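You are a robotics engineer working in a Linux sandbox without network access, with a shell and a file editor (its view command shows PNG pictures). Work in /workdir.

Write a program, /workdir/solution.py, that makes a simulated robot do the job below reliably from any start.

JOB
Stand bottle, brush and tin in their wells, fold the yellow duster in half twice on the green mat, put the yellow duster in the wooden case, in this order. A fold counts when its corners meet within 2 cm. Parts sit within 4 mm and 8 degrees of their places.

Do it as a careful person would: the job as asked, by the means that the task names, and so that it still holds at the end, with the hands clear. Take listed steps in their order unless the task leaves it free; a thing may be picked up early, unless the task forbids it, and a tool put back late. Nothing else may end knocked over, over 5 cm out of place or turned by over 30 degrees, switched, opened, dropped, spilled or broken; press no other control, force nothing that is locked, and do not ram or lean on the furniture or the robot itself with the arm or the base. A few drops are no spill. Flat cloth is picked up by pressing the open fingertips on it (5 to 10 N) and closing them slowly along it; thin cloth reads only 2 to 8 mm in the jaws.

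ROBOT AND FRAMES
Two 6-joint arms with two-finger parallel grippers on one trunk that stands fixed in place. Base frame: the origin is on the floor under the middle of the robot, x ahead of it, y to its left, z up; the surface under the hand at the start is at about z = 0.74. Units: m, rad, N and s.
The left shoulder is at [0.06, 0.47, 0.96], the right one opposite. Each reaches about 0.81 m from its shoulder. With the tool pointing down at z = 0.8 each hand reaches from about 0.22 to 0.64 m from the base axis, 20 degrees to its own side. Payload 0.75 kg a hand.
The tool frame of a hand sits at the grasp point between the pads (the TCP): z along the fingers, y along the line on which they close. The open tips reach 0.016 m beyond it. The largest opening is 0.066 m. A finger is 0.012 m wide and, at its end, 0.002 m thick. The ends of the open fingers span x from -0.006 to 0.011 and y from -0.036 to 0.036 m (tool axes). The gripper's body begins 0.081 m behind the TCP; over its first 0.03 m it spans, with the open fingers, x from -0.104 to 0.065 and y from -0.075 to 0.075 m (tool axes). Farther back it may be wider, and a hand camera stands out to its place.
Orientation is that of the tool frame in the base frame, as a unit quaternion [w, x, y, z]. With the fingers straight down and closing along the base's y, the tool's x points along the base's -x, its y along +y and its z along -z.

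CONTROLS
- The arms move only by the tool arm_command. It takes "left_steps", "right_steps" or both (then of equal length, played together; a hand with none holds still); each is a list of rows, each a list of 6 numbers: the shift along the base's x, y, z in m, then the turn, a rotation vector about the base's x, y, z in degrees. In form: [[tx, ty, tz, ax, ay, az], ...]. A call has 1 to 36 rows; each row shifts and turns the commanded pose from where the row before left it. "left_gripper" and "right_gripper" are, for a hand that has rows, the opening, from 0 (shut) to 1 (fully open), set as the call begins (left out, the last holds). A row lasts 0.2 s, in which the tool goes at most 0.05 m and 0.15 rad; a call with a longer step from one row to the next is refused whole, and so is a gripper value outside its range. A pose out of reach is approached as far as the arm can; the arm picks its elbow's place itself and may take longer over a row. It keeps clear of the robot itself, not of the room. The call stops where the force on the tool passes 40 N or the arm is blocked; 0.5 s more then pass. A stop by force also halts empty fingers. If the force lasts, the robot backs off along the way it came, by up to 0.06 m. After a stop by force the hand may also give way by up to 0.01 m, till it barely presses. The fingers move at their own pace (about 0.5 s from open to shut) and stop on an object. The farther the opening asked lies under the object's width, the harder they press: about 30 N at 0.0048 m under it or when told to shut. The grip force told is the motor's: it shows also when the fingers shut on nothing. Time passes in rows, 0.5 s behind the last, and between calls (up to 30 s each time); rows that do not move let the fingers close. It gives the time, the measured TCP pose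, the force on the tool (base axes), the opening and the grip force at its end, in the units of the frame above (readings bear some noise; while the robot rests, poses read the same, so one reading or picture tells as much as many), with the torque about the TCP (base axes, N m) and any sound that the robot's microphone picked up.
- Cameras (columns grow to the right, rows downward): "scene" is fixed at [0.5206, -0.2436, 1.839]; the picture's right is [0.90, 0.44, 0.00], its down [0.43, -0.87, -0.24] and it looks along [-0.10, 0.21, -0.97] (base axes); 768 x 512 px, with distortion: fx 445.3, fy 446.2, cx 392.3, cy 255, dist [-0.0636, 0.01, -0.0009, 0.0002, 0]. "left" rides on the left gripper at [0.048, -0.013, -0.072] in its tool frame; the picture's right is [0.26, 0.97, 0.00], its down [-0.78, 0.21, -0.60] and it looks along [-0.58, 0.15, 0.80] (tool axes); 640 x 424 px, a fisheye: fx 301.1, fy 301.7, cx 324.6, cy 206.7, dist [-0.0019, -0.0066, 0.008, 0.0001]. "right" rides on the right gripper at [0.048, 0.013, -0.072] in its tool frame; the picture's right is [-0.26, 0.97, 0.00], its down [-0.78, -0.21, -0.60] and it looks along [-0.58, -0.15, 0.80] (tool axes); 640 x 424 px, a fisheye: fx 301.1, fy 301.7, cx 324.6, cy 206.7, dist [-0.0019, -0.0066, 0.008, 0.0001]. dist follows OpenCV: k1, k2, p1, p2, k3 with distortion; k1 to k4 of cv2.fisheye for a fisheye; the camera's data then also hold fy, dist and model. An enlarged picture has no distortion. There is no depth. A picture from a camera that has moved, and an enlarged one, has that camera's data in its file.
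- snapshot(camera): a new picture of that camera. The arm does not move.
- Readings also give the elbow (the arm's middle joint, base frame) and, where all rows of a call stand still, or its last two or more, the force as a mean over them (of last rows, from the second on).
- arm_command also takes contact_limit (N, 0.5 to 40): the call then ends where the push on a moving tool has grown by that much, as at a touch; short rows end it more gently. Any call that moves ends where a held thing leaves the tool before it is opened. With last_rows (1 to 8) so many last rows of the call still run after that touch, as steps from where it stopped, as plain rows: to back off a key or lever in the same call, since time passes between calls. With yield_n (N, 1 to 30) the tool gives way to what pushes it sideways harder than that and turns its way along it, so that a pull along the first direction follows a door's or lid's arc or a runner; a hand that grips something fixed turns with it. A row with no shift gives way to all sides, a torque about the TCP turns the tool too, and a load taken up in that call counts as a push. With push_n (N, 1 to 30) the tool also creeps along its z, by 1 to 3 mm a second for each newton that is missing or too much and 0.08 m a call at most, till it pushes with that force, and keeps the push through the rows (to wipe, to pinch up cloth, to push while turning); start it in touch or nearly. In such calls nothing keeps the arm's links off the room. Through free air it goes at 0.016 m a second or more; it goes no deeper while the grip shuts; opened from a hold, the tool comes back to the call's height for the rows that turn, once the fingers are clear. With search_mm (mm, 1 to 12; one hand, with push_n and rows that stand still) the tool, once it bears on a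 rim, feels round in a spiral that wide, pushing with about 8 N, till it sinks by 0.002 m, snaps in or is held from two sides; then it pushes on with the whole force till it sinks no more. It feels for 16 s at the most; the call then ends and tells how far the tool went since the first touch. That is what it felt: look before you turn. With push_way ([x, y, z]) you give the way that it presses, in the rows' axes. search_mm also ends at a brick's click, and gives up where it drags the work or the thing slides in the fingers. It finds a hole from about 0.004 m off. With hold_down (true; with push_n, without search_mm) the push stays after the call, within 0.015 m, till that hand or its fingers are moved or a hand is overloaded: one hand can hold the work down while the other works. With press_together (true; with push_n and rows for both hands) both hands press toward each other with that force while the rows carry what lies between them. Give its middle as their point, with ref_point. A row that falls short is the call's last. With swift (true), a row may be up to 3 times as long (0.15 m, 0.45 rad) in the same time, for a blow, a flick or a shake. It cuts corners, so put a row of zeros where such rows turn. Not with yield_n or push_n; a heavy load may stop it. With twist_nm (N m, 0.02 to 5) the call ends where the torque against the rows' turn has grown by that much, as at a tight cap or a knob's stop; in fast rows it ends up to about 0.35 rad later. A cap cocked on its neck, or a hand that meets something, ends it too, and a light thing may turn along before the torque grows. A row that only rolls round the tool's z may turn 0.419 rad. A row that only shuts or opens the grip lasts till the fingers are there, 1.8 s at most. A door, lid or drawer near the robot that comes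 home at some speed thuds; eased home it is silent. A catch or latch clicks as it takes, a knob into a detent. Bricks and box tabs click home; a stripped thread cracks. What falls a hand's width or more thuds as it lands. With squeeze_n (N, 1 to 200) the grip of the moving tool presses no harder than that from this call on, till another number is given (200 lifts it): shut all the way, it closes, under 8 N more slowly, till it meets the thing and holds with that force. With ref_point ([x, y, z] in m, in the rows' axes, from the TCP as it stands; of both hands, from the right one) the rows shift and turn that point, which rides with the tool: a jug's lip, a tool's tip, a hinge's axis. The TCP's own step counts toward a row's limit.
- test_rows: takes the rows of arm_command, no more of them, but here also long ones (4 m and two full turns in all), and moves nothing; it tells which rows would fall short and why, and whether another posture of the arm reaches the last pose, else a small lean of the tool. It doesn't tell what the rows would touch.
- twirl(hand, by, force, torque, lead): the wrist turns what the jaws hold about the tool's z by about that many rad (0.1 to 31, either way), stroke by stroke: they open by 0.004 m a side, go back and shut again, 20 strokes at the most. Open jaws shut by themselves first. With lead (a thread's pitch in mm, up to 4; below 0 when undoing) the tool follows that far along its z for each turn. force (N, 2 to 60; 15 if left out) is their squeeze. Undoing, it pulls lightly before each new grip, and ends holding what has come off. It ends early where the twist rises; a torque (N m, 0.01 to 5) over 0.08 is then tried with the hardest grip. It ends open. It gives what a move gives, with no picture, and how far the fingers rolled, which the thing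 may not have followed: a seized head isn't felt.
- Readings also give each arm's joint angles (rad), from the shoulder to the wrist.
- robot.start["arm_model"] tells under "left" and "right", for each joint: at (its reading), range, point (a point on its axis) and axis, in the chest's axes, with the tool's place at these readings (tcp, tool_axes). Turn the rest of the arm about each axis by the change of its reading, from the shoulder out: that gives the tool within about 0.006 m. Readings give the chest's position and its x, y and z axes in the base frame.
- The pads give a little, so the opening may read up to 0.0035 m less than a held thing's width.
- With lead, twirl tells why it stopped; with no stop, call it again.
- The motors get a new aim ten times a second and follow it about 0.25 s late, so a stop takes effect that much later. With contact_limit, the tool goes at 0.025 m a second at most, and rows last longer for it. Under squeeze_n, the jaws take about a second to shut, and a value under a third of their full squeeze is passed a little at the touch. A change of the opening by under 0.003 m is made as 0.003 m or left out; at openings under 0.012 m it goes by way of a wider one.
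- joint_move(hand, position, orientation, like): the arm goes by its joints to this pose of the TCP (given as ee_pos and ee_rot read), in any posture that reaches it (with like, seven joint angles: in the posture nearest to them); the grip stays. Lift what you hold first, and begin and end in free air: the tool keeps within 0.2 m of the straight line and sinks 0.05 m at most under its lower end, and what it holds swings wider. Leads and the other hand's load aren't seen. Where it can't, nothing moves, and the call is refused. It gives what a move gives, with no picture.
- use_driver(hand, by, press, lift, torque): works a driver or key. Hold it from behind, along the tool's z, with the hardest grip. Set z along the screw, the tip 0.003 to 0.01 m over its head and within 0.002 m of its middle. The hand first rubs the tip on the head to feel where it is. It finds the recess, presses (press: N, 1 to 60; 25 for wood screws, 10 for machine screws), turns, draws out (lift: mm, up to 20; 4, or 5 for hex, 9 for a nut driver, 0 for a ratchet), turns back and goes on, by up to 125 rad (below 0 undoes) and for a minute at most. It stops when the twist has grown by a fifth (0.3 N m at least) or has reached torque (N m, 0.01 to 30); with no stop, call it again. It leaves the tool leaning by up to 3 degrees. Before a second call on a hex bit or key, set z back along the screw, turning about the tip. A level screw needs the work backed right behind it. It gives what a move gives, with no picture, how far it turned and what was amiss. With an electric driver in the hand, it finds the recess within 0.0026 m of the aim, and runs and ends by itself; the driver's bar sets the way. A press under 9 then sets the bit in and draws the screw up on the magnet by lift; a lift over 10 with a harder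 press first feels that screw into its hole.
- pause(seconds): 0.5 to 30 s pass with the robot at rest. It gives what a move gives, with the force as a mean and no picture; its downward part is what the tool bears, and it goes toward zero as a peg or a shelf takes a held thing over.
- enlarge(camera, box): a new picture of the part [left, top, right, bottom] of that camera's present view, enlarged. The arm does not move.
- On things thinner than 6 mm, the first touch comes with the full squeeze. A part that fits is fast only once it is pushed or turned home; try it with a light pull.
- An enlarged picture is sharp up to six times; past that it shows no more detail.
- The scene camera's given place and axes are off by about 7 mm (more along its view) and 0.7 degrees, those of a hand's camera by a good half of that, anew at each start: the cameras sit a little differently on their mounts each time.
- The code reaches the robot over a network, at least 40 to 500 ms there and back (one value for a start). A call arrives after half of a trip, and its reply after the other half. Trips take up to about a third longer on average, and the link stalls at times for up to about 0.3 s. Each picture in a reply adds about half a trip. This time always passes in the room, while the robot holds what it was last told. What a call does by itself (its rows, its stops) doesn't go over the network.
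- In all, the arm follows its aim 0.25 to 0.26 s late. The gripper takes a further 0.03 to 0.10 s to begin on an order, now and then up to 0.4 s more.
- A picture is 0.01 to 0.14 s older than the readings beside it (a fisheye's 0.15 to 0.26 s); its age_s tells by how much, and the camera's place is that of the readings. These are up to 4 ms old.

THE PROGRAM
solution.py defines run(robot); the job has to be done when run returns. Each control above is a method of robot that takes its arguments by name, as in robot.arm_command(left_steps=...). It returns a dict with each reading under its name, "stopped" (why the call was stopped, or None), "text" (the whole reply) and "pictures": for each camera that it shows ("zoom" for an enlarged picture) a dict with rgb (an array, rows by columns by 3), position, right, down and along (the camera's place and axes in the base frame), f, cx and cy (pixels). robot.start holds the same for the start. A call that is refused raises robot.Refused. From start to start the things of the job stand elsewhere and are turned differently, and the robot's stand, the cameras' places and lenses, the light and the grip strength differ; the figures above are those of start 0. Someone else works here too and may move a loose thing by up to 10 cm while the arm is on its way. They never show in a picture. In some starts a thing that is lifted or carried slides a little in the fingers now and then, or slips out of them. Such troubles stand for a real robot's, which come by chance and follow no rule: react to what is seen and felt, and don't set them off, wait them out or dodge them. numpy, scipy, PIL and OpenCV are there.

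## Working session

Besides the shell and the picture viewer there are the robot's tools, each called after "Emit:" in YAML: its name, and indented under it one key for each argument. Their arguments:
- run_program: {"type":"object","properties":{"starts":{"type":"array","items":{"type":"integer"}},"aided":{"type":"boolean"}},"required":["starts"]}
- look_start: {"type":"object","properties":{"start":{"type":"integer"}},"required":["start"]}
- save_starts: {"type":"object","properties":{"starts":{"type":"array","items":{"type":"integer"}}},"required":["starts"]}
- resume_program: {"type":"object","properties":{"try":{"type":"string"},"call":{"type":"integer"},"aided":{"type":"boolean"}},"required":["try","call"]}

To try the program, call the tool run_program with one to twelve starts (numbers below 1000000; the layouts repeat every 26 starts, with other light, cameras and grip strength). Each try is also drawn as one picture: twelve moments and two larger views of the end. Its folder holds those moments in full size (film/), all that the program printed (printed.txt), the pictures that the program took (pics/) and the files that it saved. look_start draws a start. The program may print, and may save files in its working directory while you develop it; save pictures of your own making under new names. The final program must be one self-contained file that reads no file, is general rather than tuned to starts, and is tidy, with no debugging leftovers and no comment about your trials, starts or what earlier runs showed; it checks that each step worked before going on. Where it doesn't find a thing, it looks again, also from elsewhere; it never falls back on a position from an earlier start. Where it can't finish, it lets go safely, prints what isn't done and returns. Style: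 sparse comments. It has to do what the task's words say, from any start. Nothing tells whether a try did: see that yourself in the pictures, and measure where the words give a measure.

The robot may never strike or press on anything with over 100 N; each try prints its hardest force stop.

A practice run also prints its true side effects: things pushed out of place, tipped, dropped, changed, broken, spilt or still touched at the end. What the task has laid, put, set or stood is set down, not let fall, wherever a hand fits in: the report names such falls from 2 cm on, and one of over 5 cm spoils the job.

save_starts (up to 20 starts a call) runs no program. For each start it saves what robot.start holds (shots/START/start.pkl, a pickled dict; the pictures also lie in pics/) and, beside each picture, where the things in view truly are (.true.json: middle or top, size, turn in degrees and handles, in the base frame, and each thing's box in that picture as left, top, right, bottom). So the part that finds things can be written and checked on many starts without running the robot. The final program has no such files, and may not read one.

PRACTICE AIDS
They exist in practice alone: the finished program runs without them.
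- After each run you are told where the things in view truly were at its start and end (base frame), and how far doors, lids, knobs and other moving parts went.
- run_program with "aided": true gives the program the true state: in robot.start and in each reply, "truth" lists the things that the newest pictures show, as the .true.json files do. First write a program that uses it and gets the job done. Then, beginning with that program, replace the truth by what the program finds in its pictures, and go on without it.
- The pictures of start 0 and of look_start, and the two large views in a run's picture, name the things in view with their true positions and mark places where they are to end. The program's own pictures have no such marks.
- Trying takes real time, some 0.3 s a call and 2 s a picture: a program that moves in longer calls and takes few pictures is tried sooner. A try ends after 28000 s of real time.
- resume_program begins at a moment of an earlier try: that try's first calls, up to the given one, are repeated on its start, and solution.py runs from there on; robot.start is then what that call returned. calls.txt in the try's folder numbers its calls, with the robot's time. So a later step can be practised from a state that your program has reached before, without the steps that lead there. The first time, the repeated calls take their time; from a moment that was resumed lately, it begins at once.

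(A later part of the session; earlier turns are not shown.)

```bash
cd /workdir && cat src/g_wells.py
```

```text
# ---------------------------------------------------------------- the case and its wells

AREA = np.array([[0.17, -0.3, TABLE], [0.82, 0.66, TABLE]])
CASE_BOX = corners_of([0, 0, CASE_HIGH / 2], np.r_[CASE_HALF, CASE_HIGH / 2])
INSERT_BOX = corners_of([WELL_X, 0, INSERT_TOP], [CASE_HALF[0] - WELL_X, CASE_HALF[1], 0])
HIGH, HOVER = TABLE + 0.165, INSERT_TOP - FLOOR + 0.006


class Slipped(Trouble):
    """A part has left the fingers."""


Plan = namedtuple("Plan", "ease place roll goal hand")


class Bench:
    """Where the case and the parts are, and how the left hand moves them."""

    def __init__(self, rig, case):
        self.rig, self.arm, self.case, self.parts = rig, rig.left, case, all_parts()
        self.cloth, self.opening = None, 0.0
        self.n = 0  #dev

    def solids(self, but=None):
        return case_solids(self.case) + [p.solid for p in self.parts if p is not but and p.pose is not None]

    def set_case(self, pose):
        self.case = Pose(at_height(pose.p, TABLE), rot_z(pose.yaw))
        for part in self.parts:
            if part.seated:
                part.pose = self.case @ part.well

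    def fit_case(self, pic, guess, spread, held=None):
        filled = [part for part in self.parts if part.seated or part is held]
        for part in filled:
            cover(pic, part.hull(guess @ part.well) if part.seated else part.hull(part.pose))
        return fit_shape(pic, lambda eye: case_shape(eye, [p.name for p in filled if p.seated]), guess, spread, pic.hidden)

    def look_into(self, case):
        self.rig.travel({self.arm: self.arm.reach(case @ [0.02, 0, 0.19], tool_axes(case.yaw, -0.2))},
                        grips={self.arm: FULL_OPEN}, rest=1)
        return self.arm.look()

    def see_case(self, guess=None):
        """Find the case again: from above, or with the hand's camera."""
        rig, guess = self.rig, guess or self.case
        for attempt in range(4):
            if attempt % 2:
                pic = self.look_into(guess)
            else:
                guess = find_case(rig) if attempt else guess
                rig.park()
                pic = rig.look(guess @ corners_of([0, 0, 0.015], [0.17, 0.145, 0.015]))
            fit = self.fit_case(pic, guess, np.hstack([np.diag(level_spread(0.012, 0.1)),
                                                       sway(pic, guess, 0.002, 0.004) * (attempt % 2)]))
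            print('case', attempt, '%.2f' % fit.share, fit.count, mm(fit.pose.p - guess.p)[:2], '%.1f' % np.degrees(fit.pose.yaw))  #dev
            if fit.share > 0.45 and fit.count > 80:
                return self.set_case(fit.pose)
        raise Trouble("the case is not in sight")

    def floor(self, point):
        return TABLE + FLOOR * (Solid(self.case, CASE_HALF, 1).distance(point) <= 0)

    def locate(self, parts, upset=False):
        """Find loose parts. Those that may be upset are sought lying, too, and inside the case."""
        rig = self.rig
        for part in parts:
            part.pose = None
        for i, pic in enumerate(rig.lookouts(self.arm)):
            low, high = (np.maximum(pic.tool.p - 0.2, AREA[0]), np.minimum(pic.tool.p + 0.25, AREA[1])) if i else AREA
            closer = lambda point: pic if i else rig.look(corners_of(point + UP * 0.04, 0.08 if upset else 0.06))
            keep(pic, f'locate{i}')  #dev
            cover(pic, self.case @ (INSERT_BOX if upset else CASE_BOX))
            for part in sorted(self.parts, key=lambda part: part.pose is None):
                if part.pose is None:
                    part.pose = part.find(pic, low, high, closer, self.floor, upset)
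                    (i or upset or not part.pose) and print('found', part.name, i, part.pose and mm(part.pose.p)[:2])  #dev
                if part.pose is not None:
                    cover(pic, part.hull(part.pose))
            if all(part.pose is not None for part in parts):
                return
        missing = [part for part in parts if part.pose is None]
        if upset:
            raise Trouble("not found: " + ", ".join(part.name for part in missing))
        self.locate(missing, True)

    def ease(self, poses, width, solids):
        """Over 1 where the poses are well in reach and leave the hand room."""
        free = min(slack(inverse(self.arm.side, pose)) for pose in poses)
        return free - 1 if free < 0 else min(free / 0.15, room(poses, hand_points(width), solids) / 0.008, 1.5)

    def plan(self, part, goals):
        """One grasp that suits both the part's place and one of the goals."""
        solids, plans = self.solids(part), []
        places = [part.pose] if fallen(part.pose) else part.alike(part.pose)
        rolls = [0] if len(places) > 2 else [0, -0.18, 0.18, -0.36, 0.36]

        def worth(pose, way, width):
            ease = self.ease([pose + way * d for d in (0, 0.02, 0.05)], width, solids)
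            return ease - 0.08 * abs(inverse(self.arm.side, pose)[5])

        for tilt, hand in part.grasps():
            width = part.span(hand)
            start = max(((worth(pose, -pose.R[:, 2], width + 0.02) - 2 * abs(roll), place, roll) for place in places
                         for roll in rolls for pose in [rolled(place @ hand, roll)]), key=lambda option: option[0])
            end = max(((worth(goal @ hand, UP, width + 0.002), goal) for goal in goals), key=lambda option: option[0])
            low, high = sorted([start[0], end[0]])
            plans.append((low + 0.3 * high - 0.8 * abs(tilt), Plan(low, *start[1:], end[1], hand)))
        return max(plans, key=lambda plan: plan[0])[1]

    def sight(self, part, near, shift):
        """The resting part as the hand's camera sees it, or None."""
        pic = self.arm.look()
        fit, pose = part.spot(pic, near, shift, 8 * shift)
        self.n += 1; keep(pic, f'{part.name}{self.n:02d}_see', near=(near.p, near.R))  #dev
        (fit.share < .5 or norm(fit.pose.p - near.p) > .007) and print('see %.2f' % fit.share, mm(fit.pose.p - near.p, near.yaw))  #dev
        return pose if fit.share > 0.42 and fit.count >= 20 else None

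    def take(self, part, plan):
        """Pick the part up. Returns the hand's pose on it, or None."""
        rig, arm, (_, place, roll, _, hand) = self.rig, self.arm, plan
        width = part.span(hand)
        grasp = lambda: rolled(place @ hand, roll)
        back, opening = -grasp().R[:, 2], min(width + (0.018 if roll else 0.024), FULL_OPEN)
        clear = np.max((place @ part.points - grasp().p) @ back) + 0.029
        above = back * min(0.15, (HIGH - grasp().p[2]) / back[2])
        print(part.name, '%.1f/%.0f' % (plan.ease, np.degrees(np.arccos(back[2]))), roll or '', 'fallen' * int(fallen(place)))  #dev
        rig.travel({arm: Pose(at_height(grasp().p + above, HIGH), grasp().R)}, grips={arm: FULL_OPEN})
        arm.follow([grasp() + above], rest=1)
        seen = self.sight(part, place, 0.007)
        if seen is not None and norm(seen.p - place.p) < 0.025:
            place = Pose(at_height(seen.p, place.p[2]), seen.R)
            arm.follow([grasp() + back * (clear + 0.01)], 0.025, rest=1)
            seen = self.sight(part, place, 0.003)
        if seen is not None and norm(seen.p - place.p) < 0.015:
            place = seen
            arm.follow([grasp() + back * clear, grasp()], 0.012, grips={arm: opening}, rest=1)
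            place = self.sight(part, place, 0.001) or place
            rig.settle({arm: grasp()}, 0.003, 1)
            arm.grip(0, 5)
            print('shut %.1f' % (arm.width * 1e3), mm(arm.pose.p - grasp().p, place.yaw))  #dev
            if -0.005 < arm.width - width < 0.002:
                self.opening, shift = arm.width, place.inv() @ arm.pose.p - hand.p
                return hand + (shift - hand.R[:, 1] * (shift @ hand.R[:, 1]))
            arm.grip(opening, 3)
            arm.q = arm.joints
            arm.follow([arm.aim + back * clear], 0.015, free=False)
        self.rise()
        return None

    def glide(self, poses, step, **options):
        """Straight lines for the hand, which turns the way its joints allow."""
        arm, path = self.arm, []
        arm.rebase()
        start, q = arm.aim.p, arm.q
        for pose in poses:
            goal = inverse(arm.side, pose)
            n = int(max(norm(pose.p - start) / step, np.abs(goal - q).max() / 0.13)) + 1
            path += [inverse(arm.side, Pose(start + (pose.p - start) * t, forward(arm.side, q + (goal - q) * t).R))
                     for t in np.linspace(0, 1, n + 1)[1:]]
            start, q = pose.p, goal
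        return self.rig.play({arm: path}, **options)

    def check_hold(self, part):
        if self.arm.width < self.opening - 0.005:
            raise Slipped(f"the {part.name} slipped out of the hand")

    def carry(self, part, to, hand, least):
        """Bring the part over its goal on the lowest way that has room."""
        arm, start, end, solids = self.arm, self.arm.pose, to @ hand, self.solids(part)
        points = np.vstack([hand_points(self.opening), hand.inv() @ part.points])
        a, b = (inverse(arm.side, pose) for pose in (start, end))
        turned = forward(arm.side, (a + b) / 2).R
        ways = []
        for height in np.arange(least, 0.125, 0.02):
            z = max(start.p[2], end.p[2]) + height
            for aside in (0, 0.06, -0.06, 0.11, -0.11):
                via = (start.p + end.p) / 2 + np.cross(UP, unit(end.p - start.p)) * aside
                way = [Pose(at_height(p, z), R) for p, R in ((start.p, start.R), (via, turned), (end.p, end.R))]
                if slack(inverse(arm.side, way[1])) > 0.02 or not aside:
                    gap = room([p.toward(q, t) for p, q in zip(way, way[1:]) for t in np.linspace(0.1, 0.9, 9)], points, solids)
                    ways.append((min(gap, 0.013) - 0.05 * height - 0.005 * abs(aside), way))
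        way = max(ways, key=lambda option: option[0])[1]
        self.rig.lift([arm], way[0].p[2] - start.p[2], holding=True)
        self.check_hold(part)
        self.glide(way[1:], 0.025, holding=True, rest=1)
        print('carried', mm(way[0].p - start.p)[2], '%.1f' % (arm.width * 1e3))  #dev
        self.check_hold(part)

    def in_hand(self, part, pic, hand):
        """The hand's pose on the held part: between the jaws it can only slide and swivel."""
        pose, (x, y, z) = pic.tool @ hand.inv(), pic.tool.R.T
        turn = lambda axis: np.r_[np.cross(axis, pose.p - pic.tool.p), axis]
        spread = np.array([np.r_[x * 0.003, 0, 0, 0], np.r_[y * 0.0007, 0, 0, 0], np.r_[z * 0.004, 0, 0, 0],
                           turn(x) * 0.004, turn(y) * 0.1, turn(z) * 0.006]).T
        fit = part.fit(pic, pose, spread)
        self.share = fit.share  #dev
        return fit.pose.inv() @ pic.tool if fit.share > 0.45 else hand

    def release(self, part, hand, gap):
        arm = self.arm
        arm.grip(part.span(hand) + gap, 4)
        arm.q = arm.joints
        arm.follow([arm.aim + UP * 0.004, arm.aim + UP * 0.025], 0.008, free=False)
        beyond = max(0.01, -(hand.inv() @ part.points)[:, 2].min() + 0.014)
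        arm.follow([arm.aim - arm.aim.R[:, 2] * beyond], 0.02, grips={arm: FULL_OPEN}, rest=1)

    def rise(self):
        self.arm.follow([Pose(at_height(self.arm.aim.p, max(HIGH, self.arm.aim.p[2])), self.arm.aim.R)])

    def put_down(self, part, to, hand):
        arm = self.arm
        self.carry(part, to, hand, 0.02)
        part.pose = to
        hand = self.in_hand(part, arm.look(), hand)
        arm.follow([to @ hand + UP * 0.01, to @ hand - UP * 0.001], 0.008, holding=True, rest=1)
        self.check_hold(part)
        self.release(part, hand, 0.012)
        self.rise()

    def over_well(self, part, case, hand):
        """From one picture: the case, the hand's pose on the part, and the part's pose in its well."""
        self.check_hold(part)
        pic = self.arm.look()
        self.n += 1; keep(pic, f'{part.name}{self.n:02d}_over', case=(case.p, case.R), hand=(hand.p, hand.R))  #dev
        hand = self.in_hand(part, pic, hand)
        part.pose = pic.tool @ hand.inv()
        well = case @ part.well
        spread = np.hstack([sway(pic, case, 0.003, 0.006), np.diag(level_spread(0.003, 0.01))])
        spread[:3, -1] = 0.02 * np.cross(UP, case.p - well.p)
        spread[5, -1] = 0.02
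        fit = self.fit_case(pic, case, spread, part)
        self.info = '%.1f/%.1f/%d' % (self.share, fit.share, fit.count)  #dev
        case = fit.pose if fit.share > 0.4 and fit.count > 25 else case
        return case, hand, part.like(case @ part.well, part.pose)

    def corner_first(self, part, seat, hand, way):
        """Dip the tilted part's low corner into the well, walk it to the wall in light touches, and set it upright."""
        arm = self.arm

        def held(tilt, shift, depth):
            R = rot(np.cross(UP, way) * tilt) @ seat.R
            height = INSERT_TOP - FLOOR - depth - (part.points @ R.T)[:, 2].min()
            return Pose(seat.p + way * shift + UP * height, R) @ hand

        depth = -0.004
        self.depth = []  #dev
        arm.rebase()
        for shift in np.linspace(-0.005, 0.01, 7):
            deeper = np.clip(depth + 0.007, 0.008, 0.016)
            arm.follow([held(0.22, shift, depth - 0.0015), held(0.22, shift, deeper)], 0.004, free=False, holding=True)
            self.check_hold(part)
            gain = deeper + arm.aim.p[2] - arm.pose.p[2] - depth
            depth, arm.q = depth + gain, arm.joints
            self.depth.append(round(depth * 1e3))  #dev
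            if shift > 0.004 and (depth > 0.011 or depth > 0.008 and gain < 0.0005):
                break
        arm.follow([held(0.22, shift - 0.001, depth - 0.001), held(0.08, shift - 0.002, depth - 0.001),
                    held(0, shift - 0.004, depth), held(0, shift - 0.005, max(depth + 0.003, 0.014))],
                   0.003, free=False, holding=True, rest=1)

    def straight_in(self, part, seat, hand):
        """Set a part that has caught on the rim over the well, and push it down."""
        arm, height = self.arm, (seat.inv() @ part.pose).p[2]
        arm.q = arm.joints
        arm.follow([arm.aim + UP * 0.003, seat @ hand + UP * (height + 0.003), seat @ hand - UP * 0.001],
                   0.003, free=False, holding=True, rest=1)

    def insert(self, part, to, hand):
        """Stand the held part in its well; failing that, set it down beside the case for a new grasp."""
        arm = self.arm
        self.carry(part, to, hand, 0.035)
        case, hand, seat = self.over_well(part, self.case, hand)
        for way in (5, 3, 5):
            for _ in range(3):
                self.glide([seat @ hand + UP * HOVER], 0.01, holding=True, rest=1)
                case, hand, seat = self.over_well(part, case, hand)
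                if norm(seat.p + UP * HOVER - part.pose.p) < 0.005:
                    break
            t0 = mm(seat.p - part.pose.p),  #dev
            self.corner_first(part, seat, hand, flat(case.yaw + way * EIGHTH))
            for last in (False, False, True):
                case, hand, seat = self.over_well(part, case, hand)
                miss = seat.inv() @ part.pose
                print(*t0, self.depth, '>', mm(miss.p), '%.0f/%.0f' % (np.degrees(miss.lean), np.degrees(miss.yaw)), self.info, check(self, part)); t0, self.depth = (), ''  #dev
                if miss.p[2] < 0.0045 and miss.lean < 0.09:
                    self.release(part, hand, 0.005)
                    return self.check_well(part, case, 0.0)
                if not last:
                    self.straight_in(part, seat, hand)
            self.rig.lift([arm], 0.03, holding=True)
        goals = [Pose(self.free_spot(part, self.case), rot_z(yaw)) for yaw in YAWS]
        ease = lambda goal: self.ease([goal @ hand], part.width + 0.012, self.solids(part))
        self.put_down(part, max(goals, key=ease), hand)
        self.see_case()

    def check_well(self, part, case, height):
        """See whether the part, let go of at about that height, sits in its well or on the rim."""
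        pic = self.arm.look()
        self.rise()
        case = self.fit_case(pic, case, sway(pic, case, 0.003, 0.006)).pose
        seat = part.like(case @ part.well, part.pose)
        fit = part.fit(pic, seat + UP * height, [0.002, 0.002, 0.006, 0.06, 0.06, 0.03])
        miss = seat.inv() @ fit.pose
        self.n += 1; keep(pic, f'{part.name}{self.n:02d}_well'); print('well %.2f' % fit.share, mm(miss.p), '%.0f' % np.degrees(miss.lean), check(self, part))  #dev
        if fit.share > 0.55 and norm(miss.p[:2]) < 0.012:
            part.seated = miss.p[2] < 0.008 and miss.lean < 0.17
            part.pose = Pose(self.case @ part.well.p + miss.p @ seat.R.T, seat.R)
        else:
            part.seated, part.pose = height == 0, None
        self.set_case(self.case)

    def recover(self, part):
        """Find a part that has slipped."""
        arm = self.arm
        arm.grip(part.width + 0.008, 2)
        well = self.case @ part.well.p
        over_well = norm((arm.tip - well)[:2]) < 0.03
        arm.q = arm.joints
        arm.follow([Pose(at_height(arm.aim.p, max(arm.aim.p[2], well[2] + part.height + 0.045)), arm.aim.R)], 0.012, free=False)
        arm.grip(FULL_OPEN, 4)
        if over_well:
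            self.check_well(part, self.case, 0.007)
        else:
            self.rise()
            part.pose = None

    def choose(self, part, parking):
        """The next move of a part, and whether it ends in the well."""
        direct = None if parking or fallen(part.pose) else self.plan(part, part.alike(self.case @ part.well))
        if direct and direct.ease > 0:
            return direct, True
        spot, plans = self.free_spot(part, parking or self.case), []
        for R in [np.eye(3), ON_END, ON_END.T, part.pose.R] if fallen(part.pose) else [np.eye(3)]:
            plans.append(self.plan(part, [part.resting(rot_z(yaw) @ R, spot) for yaw in YAWS]))
            if plans[-1].ease > 0:
                break
        plan = max(plans, key=lambda plan: plan.ease)
        if direct and (direct.ease > plan.ease - 0.2 or norm(spot - part.pose.p) < 0.02):
            return direct, True
        return plan, False

    def handle(self, part, parking=None):
        """Stand the part in its well, or, where the case is to be parked, out of its way."""
        for _ in range(12):
            if part.seated or parking and part not in self.in_the_way(parking):
                return
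            plan, to_well = self.choose(part, parking)
            hand = self.take(part, plan)
            try:
                if hand is None:
                    part.pose = None
                else:
                    (self.insert if to_well else self.put_down)(part, plan.goal, hand)
            except Slipped:
                print('SLIPPED', check(self, part))  #dev
                self.recover(part)
            if part.pose is None:
                self.see_case()
                self.locate([part], upset=True)
        raise Trouble(f"the {part.name} could not be set in place")

    def swept(self, goal, points):
        return np.min([Solid(self.case.toward(goal, t), CASE_HALF, 1).distance(points) for t in np.linspace(0, 1, 12)], 0)

    def in_the_way(self, goal):
        gaps = [(part, *(self.swept(g, part.pose @ part.points).min() for g in (goal, self.case)))
                for part in self.parts if not part.seated]
        return [part for part, gap, now in gaps if gap < min(0.03, now - 0.004) or now < 0 or fallen(part.pose)]

    def working_place(self):
        """A place for the case with all wells in easy reach and few parts in the way."""
        places = [Pose([x, y, TABLE]) for x in np.arange(0.36, self.case.p[0] + 0.02, 0.02)
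                  for y in np.arange(self.case.p[1], 0.4, 0.02)]
        return min(places, key=lambda place: len(self.in_the_way(place)) + 2 * norm(place.p - self.case.p)
                   + 30 * max(0, norm((place @ self.parts[-1].well.p - SHOULDER[self.arm.side])[:2]) - 0.595))

    def free_spot(self, part, goal):
        spots = np.array([[x, y, TABLE] for x in np.arange(0.3, 0.56, 0.02) for y in np.arange(0.15, 0.6, 0.02)])
        gap = np.min([self.swept(goal, spots)] + [p.solid.distance(spots) for p in self.parts if p is not part], 0)
        strain = (np.abs(norm((spots - SHOULDER[self.arm.side])[:, :2]) - 0.41) - 0.11).clip(0)
        return spots[(norm(spots - part.pose.p) + 10 * (0.085 - gap).clip(0) + 2 * strain).argmin()]

    def slide(self, goal):
        """Slide the case along the table by its wall."""
        rig, arm = self.rig, self.arm
        way, opening, options = unit(goal.p - self.case.p), 0.03, []
        loose = [p.solid for p in self.parts if not p.seated]
        inside = [p.solid for p in self.parts if p.seated]
        inside += [Solid(self.case @ self.cloth.pose, self.cloth.half, self.cloth.height)] if self.cloth else []
        for point, along, _ in zip(*rectangle(CASE_HALF - WALL / 2, 0.014, 0.015, 0.025)):
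            for facing_way in (along, -along) if point[0] < INSERT_X - 0.02 else ():
                poses = [arm.reach(place @ point, tool_axes(place.yaw + heading(facing_way)))
                         for place in (self.case.toward(goal, t) for t in np.linspace(0, 1, 6))]
                ease = min(self.ease(poses, opening, loose), self.ease(poses[:1], opening, inside))
                lever = abs(np.cross(self.case.R @ point, way)[2])
                lean = max(np.arccos(-pose.R[2, 2]) for pose in poses)
                options.append((min(ease, 1) - 6 * lever - 2 * lean - 0.05 * abs(inverse(arm.side, poses[0])[5]), poses))
        poses = max(options, key=lambda option: option[0])[1]
        rig.travel({arm: Pose(at_height(poses[0].p, HIGH), poses[0].R)}, grips={arm: FULL_OPEN})
        arm.follow([poses[0] + UP * 0.06], rest=1)
        pic = arm.look()
        fit = self.fit_case(pic, self.case, sway(pic, self.case, 0.005, 0.012))
        print('wall %.2f' % fit.share, mm((fit.pose @ self.case.inv() @ poses[0]).p - poses[0].p), mm(self.case.inv() @ poses[0].p)[:2])  #dev
        if fit.share < 0.4:
            self.rise()
            return self.see_case()
        shift = fit.pose @ (self.case.inv() @ poses[0].p) - poses[0].p
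        poses = [pose + shift * [1, 1, 0] for pose in poses]
        arm.follow([poses[0] + UP * 0.03, poses[0]], 0.015, grips={arm: opening}, rest=1)
        arm.grip(0, 4)
        if 0.002 < arm.width < 0.011:
            arm.follow(poses[1:], 0.012, free=False, rest=1)
            for _ in range(2):
                rig.nudge({arm: (poses[-1].p - arm.pose.p) * [1, 1, 0]})
        before, after = (Pose(pose.p * [1, 1, 0], rot_z(heading(pose.R[:, 1]))) for pose in (poses[0], arm.pose))
        arm.grip(0.02, 3)
        rig.lift([arm], 0.04)
        self.rise()
        self.see_case(after @ before.inv() @ self.case)

    def bring(self, goal, within, tries=3):
        """Slide the case to the goal, first clearing its way."""
        for _ in range(tries):
            gap = self.case.gap(goal)
            if norm(gap[:3]) + 0.12 * abs(gap[5]) < within:
                return
            for part in self.in_the_way(goal):
                self.handle(part, goal)
            self.slide(goal)
        if norm(self.case.p - goal.p) > 0.035:
            raise Trouble("the case could not be slid along")
```

```bash
cd /workdir && cat src/f_cloth.py
```

```text
# ---------------------------------------------------------------- the duster

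EIGHTH = np.pi / 4


def clear_of_table(pose, gap=0.012):
    return pose + UP * max(0.0, TABLE + gap - (pose @ HAND_BODY)[:, 2].min())


def opened(mask, size):
    return cv2.morphologyEx(mask.astype(np.uint8), cv2.MORPH_OPEN, np.ones((size, size))) > 0


def grown(mask, size):
    return cv2.dilate(mask.astype(np.uint8), cv2.getStructuringElement(cv2.MORPH_ELLIPSE, (size, size))) > 0


def astride(arm, point, yaw, tilt):
    """The pose nearest to that heading and tilt with both open fingertips on the mat around the point, or None."""
    options = [(abs(more) + 4 * abs(turn), turn, tilt + more) for turn in np.linspace(-0.3, 0.3, 7)
               for more in np.arange(-0.6, 0.8, 0.04) if tilt + more < 0.8]
    for _, turn, tilt in sorted(options):
        pose = on_tips(point, tool_axes(yaw + turn, tilt), FULL_OPEN)
        if slack(inverse(arm.side, pose)) > 0.09 and room([pose], HAND_BODY, []) > 0.008:
            return pose
    return None


class Outline:
    """The duster's outline around a point, and which parts of it are truly its edge."""

    def __init__(self, pic, middle, half, on_mat=True):
        view = TopView(pic, middle - half, middle + half, TABLE + 0.002, 0.001)
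        red, warm, light = sample(tones(cv2.GaussianBlur(pic.rgb, (0, 0), 1)), view.pixels).transpose(2, 0, 1)
        open_view = view.seen & (sample(pic.hidden, view.pixels) == 0)
        green = open_view & (red < -0.08) & (warm > -0.05) & (light > 3.7)
        if green.sum() < 200:
            raise Trouble("the mat is not in sight")
        red, warm, light = (t - np.median(t[green]) for t in (red, warm, light))
        lit = view.seen & (light + (2 * red + warm) / 3 > np.where(open_view, -0.6, 0.1))
        not_mat = lit & (red > 0.06) & (red + warm + 0.6 * light.clip(0) > 0.3)
        yellow = opened(not_mat & (warm > 1.2 * red - 0.2), 3)
        cloth = opened(yellow | (not_mat & (light > 0.3) & grown(yellow, 13)), 3)
        cloth |= ~grown(~grown(cloth, 15), 15) & (red > 0.06)
        labels = cv2.connectedComponents(cloth.astype(np.uint8))[1]
        worth = np.bincount(labels.ravel(), (warm.clip(0.05, 0.5) * cloth).ravel())
        if worth.max() < 20:
            raise Trouble("the duster is not in sight")
        self.pic = pic  #dev
        self.view, self.mask = view, (labels == worth.argmax()).astype(np.uint8)
        self.area = self.mask.sum() * view.cell ** 2
        rim = max(cv2.findContours(self.mask, cv2.RETR_EXTERNAL, cv2.CHAIN_APPROX_NONE)[0], key=len)[:, 0]
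        mat = view.seen & (red < 0.1) & (np.abs(warm) < 0.25) & (light > np.where(open_view, -1.0, -0.5))
        other = opened(~mat & ~cloth & (on_mat | ~open_view), 3) | ~view.seen
        other[[0, -1]] = other[:, [0, -1]] = True
        self.sure = ~grown(other, 7)[rim[:, 1], rim[:, 0]]
        self.points = np.c_[view.low + rim[:, ::-1] * view.cell, np.full(len(rim), TABLE)]

    def box(self, yaw):
        """The heading nearest to yaw of the outline's sides, and its corners from the near left, anticlockwise."""
        yaw += wrap(np.radians(cv2.minAreaRect(self.points[:, :2].astype(np.float32))[2]) - yaw, np.pi / 2)
        return yaw, np.array([self.points[(self.points @ flat(yaw + k * EIGHTH)).argmax()] for k in (3, -3, -1, 1)])

    def corner(self, near, out, reach=0.035, tucked=False):
        """The corner that points out. Where its tip is tucked under, the place of that tip."""
        offsets, across = self.points - near, np.cross(UP, out)
        ahead = np.where(norm(offsets) < reach, offsets @ out, -1)
        i = ahead.argmax()
        if not self.sure[i] or norm(offsets[i]) > reach - 0.003:
            return None
        sides = (self.points[(ahead > ahead[i] - 0.005) & (norm(offsets - offsets[i]) < 0.04)] - self.points[i]) @ across
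        self.blunt = np.ptp(sides) / 2 - 0.005
        if self.blunt < 0.005 or not tucked:
            return self.points[i] + out * 0.001
        return self.points[i] + across * (sides.min() + sides.max()) / 2 - out * self.blunt * 0.7

    def square(self, near, ways, span=(0.015, 0.1), reach=0.03):
        """Where two edges meet that run from about near along the two ways, and how far they are turned."""
        points = self.points[self.sure]
        corner, turn = near, 0.0
        for width in (reach, 0.012, 0.006, 0.004):
            a, b = (rot_z(turn) @ way for way in ways)
            rows, gaps = [], []
            for k, (along, across) in enumerate([(a, b), (b, a)]):
                run, off = (points - corner) @ along, (points - corner) @ across
                on = (run > span[0]) & (run < span[1]) & (np.abs(off) < width)
                if on.sum() < 12:
                    return None, 0.0
                on &= np.abs(off - np.median(off[on])) < 0.008
                lever = run[on] * (np.cross(UP, along) @ across)
                rows.append(np.c_[np.tile(np.eye(2)[k], (on.sum(), 1)), lever])
                gaps.append(off[on])
            x = np.linalg.lstsq(np.vstack(rows + [[0, 0, 0.05]]), np.concatenate(gaps + [[0]]), rcond=None)[0]
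            corner, turn = corner + x[0] * b + x[1] * a, turn + x[2]
        return corner, turn

    def edge(self, near, out, half=0.01, reach=0.04):
        """How far beyond near the edge that faces out lies."""
        offsets = self.points[self.sure] - near
        on = (np.abs(offsets @ np.cross(UP, out)) < half) & (np.abs(offsets @ out) < reach)
        return np.median(offsets[on] @ out) if on.sum() > 5 else None

    def hem(self, out):
        """The outward heading, near out, of the longest straight piece of the edge, and a point on it."""
        points, options = self.points[self.sure], []
        for yaw in out + np.radians(np.arange(-35, 36)):
            ahead = points @ flat(yaw)
            on = ahead > ahead.max(initial=-1) - 0.006
            options.append((on.sum(), yaw, points[on]))
        count, yaw, points = max(options, key=lambda option: option[0])
        return (yaw, points.mean(0)) if count > 60 else None

    def covered(self, point, radius):
        """The share of a disc that the duster covers."""
        return self.mask[norm(self.view.points[..., :2] - point[:2]) < radius].mean()


class Duster:
    DEPTH, SLACK = 0.022, 0.02
    HEM, YAW = np.array([0.402, 0.103, TABLE]), -0.95

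    def __init__(self, rig):
        self.rig, self.depth, self.width = rig, {}, None
        self.V = START  #dev

    def overview(self, middle, half):
        self.rig.park()
        return Outline(self.rig.look(corners_of(middle, [half, half, 0])), middle, half)

    def find(self):
        """The heading and the corners of the open duster."""
        for i, pic in enumerate(self.rig.lookouts(self.rig.right)):
            try:
                outline = Outline(pic, np.array([0.55, -0.15, TABLE]), 0.45)
                outline = outline if i else self.overview(outline.points.mean(0), 0.24)
            except Trouble:
                continue
            yaw, corners = outline.box(0)
            sides = norm(corners - np.roll(corners, 1, 0))
            print('duster', i, '%.3f' % outline.area, mm(np.r_[sides[:3]]))  #dev
            if sides.min() > 0.2 and outline.area > 0.85 * sides[0] * sides[1]:
                return yaw, corners
        raise Trouble("the duster is not seen lying open")

    def outline(self, arm, near, half=0.12, on_mat=True):
        try:
            self.pic = arm.look(); self.o = Outline(self.pic, near, half, on_mat); return self.o  #dev
            return Outline(arm.look(), near, half, on_mat)
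        except Trouble:
            return None

    def find_corner(self, arm, near, out, reach=0.035, tucked=False, on_mat=True):
        outline = self.outline(arm, near, on_mat=on_mat)
        return outline and outline.corner(near, out, reach, tucked)

    def drag(self, corner, out, by):
        """Draw the open duster along with the fingertips pressed on a corner."""
        rig, arm = self.rig, self.rig.right
        pose = arm.reach(corner - out * 0.04 + UP * 0.001, tool_axes(heading(out) - np.pi / 2))
        rig.travel({arm: pose + UP * 0.06}, grips={arm: 0})
        rig.land({arm: pose}, {arm: 0.0015})
        rig.nudge({arm: out * by}, int(by / 0.006) + 1)
        rig.lift([arm], 0.06)

    def scoop(self, goals):
        """Press the open fingers on the mat on both sides of a corner, and close them on it."""
        rig = self.rig
        rig.land(goals, {rig.left: 0.004, rig.right: 0.0028}, {arm: FULL_OPEN for arm in goals})
        for _ in range(4):
            widths = {arm: arm.width for arm in goals}
            rig.nudge({arm: np.zeros(3) for arm in goals}, 7, 0, grips={arm: 0 for arm in goals}, squeeze_n=30)
            if all(arm.width < 0.003 or width - arm.width < 0.001 for arm, width in widths.items()):
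                break
        for arm in goals:
            arm.resync()
        print('scoop', ['%.0f:%.1f' % ((a.tip[2] - TABLE) * 1e3, a.width * 1e3) for a in goals])  #dev

    def around(self, arm, corner, inward, tilt, depth=DEPTH):
        pose = astride(arm, corner + flat(inward) * depth, inward, tilt)
        if pose is None:
            raise Trouble("a corner of the duster is out of reach")
        print('astride %.2f %.2f' % (wrap(heading(-pose.R[:, 0]) - inward), np.arcsin(-pose.R[2, 0])))  #dev
        return pose

    def holding(self, arm, corner, yaw, back=0.0):
        """The pose of a hand that holds its corner of the hem, with the duster lying toward yaw."""
        inward = yaw - arm.sign * EIGHTH
        return arm.reach(corner + flat(inward) * self.depth[arm], tool_axes(inward, 0.14 - back))

    def hem_ends(self, middle, yaw, width):
        return {arm: middle + flat(yaw + np.pi / 2) * arm.sign * width / 2 for arm in self.rig.arms}

    def carry_hem(self, route, step=0.03, back=0.0, **options):
        routes = {arm: [self.holding(arm, self.hem_ends(middle, yaw, self.width - self.SLACK)[arm], yaw, back)
                        for middle, yaw in route] for arm in self.rig.arms}
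        if self.rig.move(routes, step, holding=True, **options) or min(arm.width for arm in routes) < 0.0003:
            raise Trouble("the duster slipped out of a hand")

    def take_hem(self, corners, yaw):
        rig = self.rig
        corners = dict(zip(rig.arms, corners))
        self.depth = {arm: self.DEPTH for arm in corners}
        rig.travel({arm: self.holding(arm, k, yaw) + UP * 0.045 for arm, k in corners.items()},
                   grips={arm: FULL_OPEN for arm in corners}, rest=1)
        todo, self.width = rig.arms, None
        for leeway in (0.0095, 0.013, 0.02):
            for arm in todo:
                seen = self.find_corner(arm, corners[arm], -flat(yaw - arm.sign * EIGHTH), 0.07, on_mat=False)
                if seen is None:
                    keep(self.pic, 'nocorner')  #dev
                    raise Trouble("a corner of the duster is not where it was seen")
                corners[arm] = seen
            self.width = self.width or norm(corners[rig.left] - corners[rig.right])
            self.scoop({arm: self.around(arm, corners[arm], yaw - arm.sign * EIGHTH, 0.14) for arm in todo})
            offsets = {arm: (arm.tip - k) @ rot_z(yaw - arm.sign * EIGHTH) for arm, k in corners.items()}
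            print('at', [mm(o)[:2] for o in offsets.values()])  #dev
            todo = [arm for arm in todo if not 0.0005 < arm.width < 0.008 or abs(offsets[arm][1]) > leeway]
            if not todo:
                self.depth = {arm: offset[0] for arm, offset in offsets.items()}
                return corners[rig.left], corners[rig.right]
            rig.lift(todo, 0.045, grips={arm: FULL_OPEN for arm in todo}, rest=1)
        raise Trouble("the duster's corners could not be picked up")

    def lower_corners(self, middle, yaw):
        """The corners of the half that lies on the mat, if it lies smooth."""
        rig = self.rig
        self.carry_hem([(middle + flat(yaw) * 0.05 + UP * 0.07, yaw)], 0.015, back=0.3, rest=1)
        outline = self.outline(rig.right, middle, 0.22)
        line = outline and outline.hem(yaw + np.pi)
        if line:
            yaw = line[0] - np.pi
            middle = middle + flat(yaw) * ((line[1] - middle) @ flat(yaw))
        below = {}
        for ahead, aside in [(0.028, 0), (0.022, -0.015), (0.022, 0.015), (0.045, 0)]:
            self.carry_hem([(middle + rot_z(yaw) @ [ahead, aside, 0.05], yaw)], 0.015, back=0.3, rest=1)
            for arm, near in self.hem_ends(middle, yaw, self.width).items():
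                if below.get(arm) is None:
                    below[arm] = self.find_corner(arm, near, -flat(yaw - arm.sign * EIGHTH), 0.06, True)
                    keep(self.pic, f'below{arm.side[0]}'); print('blunt %.0f' % (getattr(self.o, 'blunt', 0) * 1e3))  #dev
            if all(k is not None for k in below.values()):
                width = norm(below[rig.left] - below[rig.right])
                k = true_corners(rig); self.k0 = k; print('below', ahead, aside, round(np.degrees(yaw)), mm(middle - self.HEM, yaw)[0], round((width - self.width) * 1e3), [mm(v - k[i], yaw)[:2] for v, i in zip(below.values(), (3, 2))])  #dev
                return below if -0.03 < width - self.width < 0.012 else None
        print('below?')  #dev
        return None

    def first_fold(self, corners, yaw):
        """Hang the duster from its near corners, lay its lower half down, and bring the held corners back over it."""
        rig = self.rig
        drop = norm(corners[2:].mean(0) - corners[:2].mean(0)) - 1.5 * self.DEPTH
        a, b = self.take_hem(corners[:2], yaw)
        middle = (a + b) / 2
        hem, u, hang = self.HEM, flat(self.YAW), UP * (drop + 0.035)
        self.carry_hem([(middle + UP * 0.025, yaw)], 0.008, free=False)
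        self.carry_hem([(middle + drop * (0.25 * flat(yaw) + 0.6 * UP), yaw),
                        ((middle + hem) / 2 + drop * 0.15 * flat(yaw) + hang, (yaw + self.YAW) / 2)])
        for _ in range(4):
            self.carry_hem([(hem - u * 0.08 + hang, self.YAW)], rest=5)
            route = [(-0.06, drop + 0.005), (-0.03, drop - 0.012), (0.01, drop - 0.022), (0.09, drop - 0.05),
                     (0.135, 0.11), (0.135, 0.09)]
            self.carry_hem([(hem + u * ahead + UP * high, self.YAW) for ahead, high in route], 0.02)
            below = self.lower_corners(hem + u * 0.04, self.YAW)
            if below:
                break
            self.carry_hem([(hem + u * 0.08 + UP * 0.12, self.YAW), (hem + u * 0.06 + hang, self.YAW)])
        else:
            raise Trouble("the duster would not lie smooth")
        middle, across = (below[rig.left] + below[rig.right]) / 2, unit(below[rig.left] - below[rig.right])
        yaw = heading(across) - np.pi / 2
        goals = {rig.left: below[rig.left] + across * 0.001 + flat(yaw) * 0.003,
                 rig.right: below[rig.right] - across * 0.006 - flat(yaw) * 0.001}
        self.carry_hem([(middle + flat(yaw) * 0.01 + UP * 0.035, yaw), (middle + UP * 0.018, yaw)], 0.012)
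        rig.settle({arm: self.holding(arm, k + UP * 0.014, yaw) for arm, k in goals.items()})
        rig.move({arm: [self.holding(arm, k + UP * 0.006, yaw)] for arm, k in goals.items()}, 0.006)
        print('off', [mm(a.pose.p - self.holding(a, k + UP * 0.006, yaw).p, yaw) for a, k in goals.items()]); gaps(rig, 'h1', yaw, [(0, 3), (1, 2)])  #dev
        rig.play({arm: [arm.q] * 4 for arm in goals}, grips={arm: 0.034 for arm in goals})
        rig.move({arm: [arm.aim - flat(yaw - arm.sign * EIGHTH) * 0.004 + UP * 0.02, arm.aim + UP * 0.06] for arm in goals},
                 0.01, False)
        gaps(rig, 'e1', yaw, [(0, 3), (1, 2)]); print('moved', [mm((rig.true - self.k0)[i], yaw)[:2] for i in (3, 2)])  #dev
        return middle + flat(yaw) * drop / 4, yaw

    def peel_route(self, arm, start, pivot, end, s, v, tilt, n=12):
        """The held corner swings about the pivot on a circle that leans toward the spine, turning over as it goes."""
        first, last = Pose(start, arm.aim.R), Pose(start, tool_axes(heading(s - v), -tilt))
        side = v * np.cos(0.58) + UP * np.sin(0.58)
        angles = [np.arctan2((p - pivot) @ v, (pivot - p) @ s) for p in (start, end)]

        def circle(t):
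            angle = np.interp(t, [0, 1], angles)
            return pivot + 0.107 * (side * np.sin(angle) - s * np.cos(angle))

        route = []
        for t in np.linspace(0, 1, n + 1)[1:]:
            point = circle(t) + (start - circle(0)) * max(0, 1 - 3 * t) + (end - circle(1)) * max(0, 3 * t - 2)
            point = point + s * 0.025 * np.sin(min(2 * t, 1) * np.pi)
            route.append(clear_of_table(arm.reach(point, first.toward(last, min(1, 1.15 * t)).R)))
        return route

    def take_layers(self, arm, corner, inward):
        """Lift both layers at a corner of the folded duster. Returns where the corner lay."""
        rig = self.rig
        for attempt in range(4):
            rig.travel({arm: arm.reach(corner + inward * 0.018, tool_axes(heading(inward), 0.2)) + UP * 0.05},
                       grips={arm: FULL_OPEN}, rest=1)
            corner = self.find_corner(arm, corner, -inward)
            if corner is None:
                raise Trouble("a corner of the duster is not where it was seen")
            keep(self.pic, f'before2{attempt}', true=true_corners(rig)); print('stair', mm(rig.true[1] - rig.true[2], heading(inward) + EIGHTH))  #dev
            pose = self.around(arm, corner, heading(inward), 0.75 - 0.15 * attempt, 0.019)
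            arm.follow([pose + UP * 0.04])
            self.scoop({arm: pose})
            print('dep', mm(arm.tip - corner, heading(inward))[:2])  #dev
            arm.follow([pose + UP * 0.012], 0.008, free=False)
            arm.follow([pose + inward * 0.005 + UP * 0.03], 0.008, rest=1)
            outline = self.outline(arm, corner)
            keep(self.pic, f'up2{attempt}', true=true_corners(rig), corner=corner); gaps(rig, 'up2 %.2f' % (outline.covered(corner + inward * 0.014, 0.008) if outline else -1), heading(inward), [(1, 2)])  #dev
            if arm.width > 0.0005 and (outline is None or outline.covered(corner + inward * 0.014, 0.008) < 0.5):
                return corner
            arm.follow([pose + inward * 0.008 + UP * 0.006], 0.008)
            arm.grip(0.02, 4)
            arm.follow([arm.aim + UP * 0.02, arm.aim + UP * 0.05], 0.01)
        raise Trouble("the two layers of the duster could not be picked up together")

    def from_above(self, near, *ways):
        try:
            outline = Outline(self.rig.look(corners_of(near, [0.1, 0.1, 0])), near, 0.1)
        except Trouble:
            return None
        return outline.square(near, ways, (0.015, 0.07))[0]

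    def second_fold(self, corner, target):
        rig, arm, watcher = self.rig, self.rig.left, self.rig.right
        s = unit(target - corner)
        v = np.cross(s, UP)
        rig.travel({arm: arm.reach(target + (v - s) * 0.03 + UP * 0.08, tool_axes(heading(v - s), 0.1))},
                   grips={arm: FULL_OPEN}, rest=1)
        outline = self.outline(arm, target, 0.14)
        seen = outline and outline.square(target, (-s, v))[0]
        target = target if seen is None else seen
        k = true_corners(rig); keep(self.pic, 'tgt', true=k, target=target, s=s, v=v); print('G', seen is not None, mm(target - k[3], heading(s))[:2], mm(target - k[0], heading(s))[:2])  #dev
        rig.travel({arm: arm.reach(corner + unit(s + v) * 0.018, tool_axes(heading(s + v), 0.2)) + UP * 0.05})
        before = self.from_above(target, -s, v)
        corner = self.take_layers(arm, corner, unit(s + v))
        after = self.from_above(target, -s, v)
        print('shift', None if before is None or after is None else mm(after - before, heading(s))[:2], mm(rig.true[3] - k[3], heading(s))[:2])  #dev
        shift = v * -0.006 - s * 0.012 if before is None or after is None else after - before
        target = target + shift
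        s = unit(target - corner)
        v = np.cross(s, UP)
        out = unit(s - v)
        route = self.peel_route(arm, corner + unit(s + v) * 0.02 + UP * 0.012, (corner + target) / 2,
                                target - s * 0.055 + v * 0.038 + UP * 0.035, s, v, 0.8)
        end = target - s * (0.009 - 1.13 * shift @ s) + v * (0.022 - 1.7 * shift @ s) + UP * 0.03
        arm.follow(route, 0.015)
        arm.follow([clear_of_table(on_tips(end, route[-1].R), 0.006)], 0.005, rest=1)
        if arm.width < 0.0003:
            raise Trouble("the duster slipped out of the hand")
        gaps(rig, 'held', heading(s), ALL)  #dev
        at = arm.aim
        arm.grip(0.024, 6)
        arm.follow([at + out * 0.03 + UP * 0.003, at + out * 0.045 + UP * 0.025, at + out * 0.05 + UP * 0.07], 0.008)
        gaps(rig, 'e2', heading(s), ALL)  #dev
        self.smooth(target, out)
        gaps(rig, 'iron', heading(s), ALL)  #dev
        self.pat(arm, target, out)
        return target + (v - s) * 0.065, heading(s)

    def smooth(self, corner, out):
        """One fingertip pins the layers while the other strokes their tips outward."""
        rig, arm = self.rig, self.rig.left
        pin = corner - out * 0.055
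        pose = self.clamp(pin + UP * 0.004, -out, 0.013, -0.09)
        rig.travel({arm: pose + UP * 0.06}, grips={arm: 0.013})
        rig.land({arm: pose}, {arm: 0.002})
        pin = arm.tip - out * arm.width / 2
        for opening in np.linspace(0.013, 0.064, 7)[1:]:
            ahead = (pin - arm.tip) @ out + opening / 2
            rig.nudge({arm: out * np.clip(ahead, 0, 0.008) + UP * 0.0004}, 1, 0, grips={arm: opening})
        print('pin', mm(arm.tip - out * arm.width / 2 - pin, heading(out)), arm.reading('force'))  #dev
        rig.lift([arm], 0.06)

    def pat(self, arm, corner, out):
        """Press the turned-up tips down."""
        axes = tool_axes(heading(-out))
        self.rig.travel({arm: arm.reach(corner - out * 0.03 + UP * 0.07, axes)}, grips={arm: 0})
        for inside in (0.028, 0.014):
            pose = arm.reach(corner - out * inside, axes)
            arm.follow([pose + UP * 0.03, pose - UP * 0.001], 0.008, rest=1)
            arm.follow([pose + UP * 0.03], 0.01, free=False)
        arm.follow([arm.aim + UP * 0.05])

    def folded(self, middle, yaw, size):
        """The outline, its heading and its corners, where the duster has about the size that the fold should leave."""
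        outline = self.overview(middle, max(size) / 2 + 0.07)
        yaw, corners = outline.box(yaw)
        seen = np.ptp(outline.points @ rot_z(yaw), axis=0)[:2]
        print('size', mm(np.r_[seen - size, 0])[:2])  #dev
        if np.abs(seen - size).max() > 0.055:
            raise Trouble("a fold of the duster did not hold")
        return outline, yaw, corners

    def fold(self):
        """Fold the duster twice. Returns the middle of the last fold's edge, and the way from there across the duster."""
        rig = self.rig
        for attempts_left in range(4, -1, -1):
            yaw, corners = self.find()
            short = norm((corners[0] - SHOULDER[rig.left.side])[:2]) - 0.65
            if short > 0.012 and attempts_left:
                self.drag(corners[0], unit(corners[0] - corners[2]), short + 0.01)
                continue
            size = np.ptp(corners @ rot_z(yaw), axis=0)[:2] / [2, 1]
            try:
                _, yaw, corners = self.folded(*self.first_fold(corners, yaw), size)
                break
            except Trouble as trouble:
                print('AGAIN', trouble)  #dev
                if not attempts_left:
                    raise trouble
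                rig.let_go()
        outline, yaw, corners = self.folded(*self.second_fold(corners[1], corners[0]), size[::-1] / [2, 1])
        gaps(rig, 'MAT', yaw, ALL); keep(outline.pic, 'mat', true=true_corners(rig))  #dev
        edge = (corners[0] + corners[1]) / 2
        return edge - flat(yaw) * (outline.edge(edge, -flat(yaw), 0.02) or 0), flat(yaw)

    def clamp(self, point, inward, width=0.0, lean=0.17):
        """The left hand's pose across an edge, with its inner fingertip at the point."""
        R = rot(np.cross(inward, UP) * lean)
        return self.rig.left.reach(point - R @ inward * width / 2, R @ tool_axes(heading(inward) + np.pi / 2))

    def take_stack(self, edge, inward):
        """The inner fingertip stays on the layers while the outer one sweeps their folded edge up against it."""
        rig, arm, width = self.rig, self.rig.left, 0.033
        roll = wrap(heading(inward) - heading(edge - inward * 0.04 - SHOULDER[arm.side])) + np.pi / 2
        inward = rot_z(-max(0, roll - 2.72)) @ inward
        for depth in (0.02, 0.022, 0.018):
            rig.travel({arm: self.clamp(edge + inward * 0.01 + UP * 0.05, inward, width)}, grips={arm: width}, rest=1)
            outline = self.outline(arm, edge)
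            edge = edge - inward * ((outline and outline.edge(edge, -inward, 0.02)) or 0)
            point = edge + inward * depth
            rig.land({arm: self.clamp(point + UP * width * 0.17, inward, width)}, {arm: 0.003})
            for opening in [*np.linspace(width, 0.009, 6)[1:], 0.0]:
                ahead = (point - arm.tip) @ inward - max(opening, 0.004) / 2 + 0.001
                rig.nudge({arm: inward * np.clip(ahead, 0, 0.008)}, 2, 1, grips={arm: opening})
            rig.nudge({arm: np.zeros(3)}, 2, 0)
            arm.resync()
            gaps(rig, 'shut3 %.1f' % (arm.width * 1e3), heading(inward), ALL)  #dev
            if arm.width > 0.0012:
                arm.follow([self.clamp(point - inward * 0.005 + UP * 0.02, inward),
                            self.clamp(point - inward * 0.03 + UP * 0.045, inward, 0, 0.45)], 0.01, free=False, holding=True)
                if arm.width > 0.0005:
                    return
            rig.lift([arm], 0.05, grips={arm: width})
        raise Trouble("the folded duster could not be picked up")

    def stow(self, edge, inward, case):
        """Draw the duster by its folded edge over the wall into the case."""
        rig, arm = self.rig, self.rig.left
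        self.take_stack(edge, inward)
        rig.where = [.45, .3, TABLE]; gaps(rig, 'lifted', heading(inward), ALL)  #dev
        way, middle = case.R[:, 1], case @ [-0.037, 0, 0]
        route = [(-0.22, 0.05, 0.45), (-0.12, 0.06, 0.45), (0.0, 0.06, 0.45), (0.045, 0.045, 0.35), (0.056, 0.016, 0.2)]
        arm.follow([self.clamp(middle - way * 0.22 + UP * 0.05, -way, 0, .45)], 0.015, holding=True); gaps(rig, 'turned', heading(-way), ALL)  #dev
        arm.follow([self.clamp(middle + way * ahead + UP * high, -way, 0, lean) for ahead, high, lean in route], 0.015,
                   holding=True, rest=1)
        if arm.width < 0.0005:
            raise Trouble("the folded duster slipped out of the hand")
        arm.grip(0.018, 5)
        arm.follow([arm.aim + UP * 0.02, arm.aim + UP * 0.09], 0.01)
        gaps(rig, 'CASE', heading(-way), ALL)  #dev


def duster_in(case, pic):
    """The room that the duster takes, in the case's frame, if it lies inside the walls."""
    view = TopView(pic, case.p - 0.2, case.p + 0.2, TABLE + FLOOR + 0.006, 0.002)
    red, warm, _ = sample(tones(cv2.GaussianBlur(pic.rgb, (0, 0), 1)), view.pixels).transpose(2, 0, 1)
    points = case.inv() @ view.points
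    yellow = opened(view.seen & (sample(pic.hidden, view.pixels) == 0) & (warm > 1.2 * red + 0.1) & (red > 0), 3)
    labels = cv2.connectedComponents((yellow & (points[..., 0] < INSERT_X)).astype(np.uint8))[1]
    cloth = points[labels == np.bincount(labels.ravel(), labels.ravel() > 0).argmax()][:, :2] * labels.any()
    low, high = np.percentile(cloth, [1, 99], axis=0)
    print('in case', len(cloth), mm(np.r_[low, 0])[:2], mm(np.r_[high, 0])[:2]); keep(pic, 'case', case=(case.p, case.R))  #dev
    if (high - low).min() < 0.06 or (np.maximum(-low, high) > CASE_HALF + 0.01).any():
        return None
    return Solid(Pose(np.r_[(low + high) / 2, 0]), (high - low) / 2, 0.02)
```

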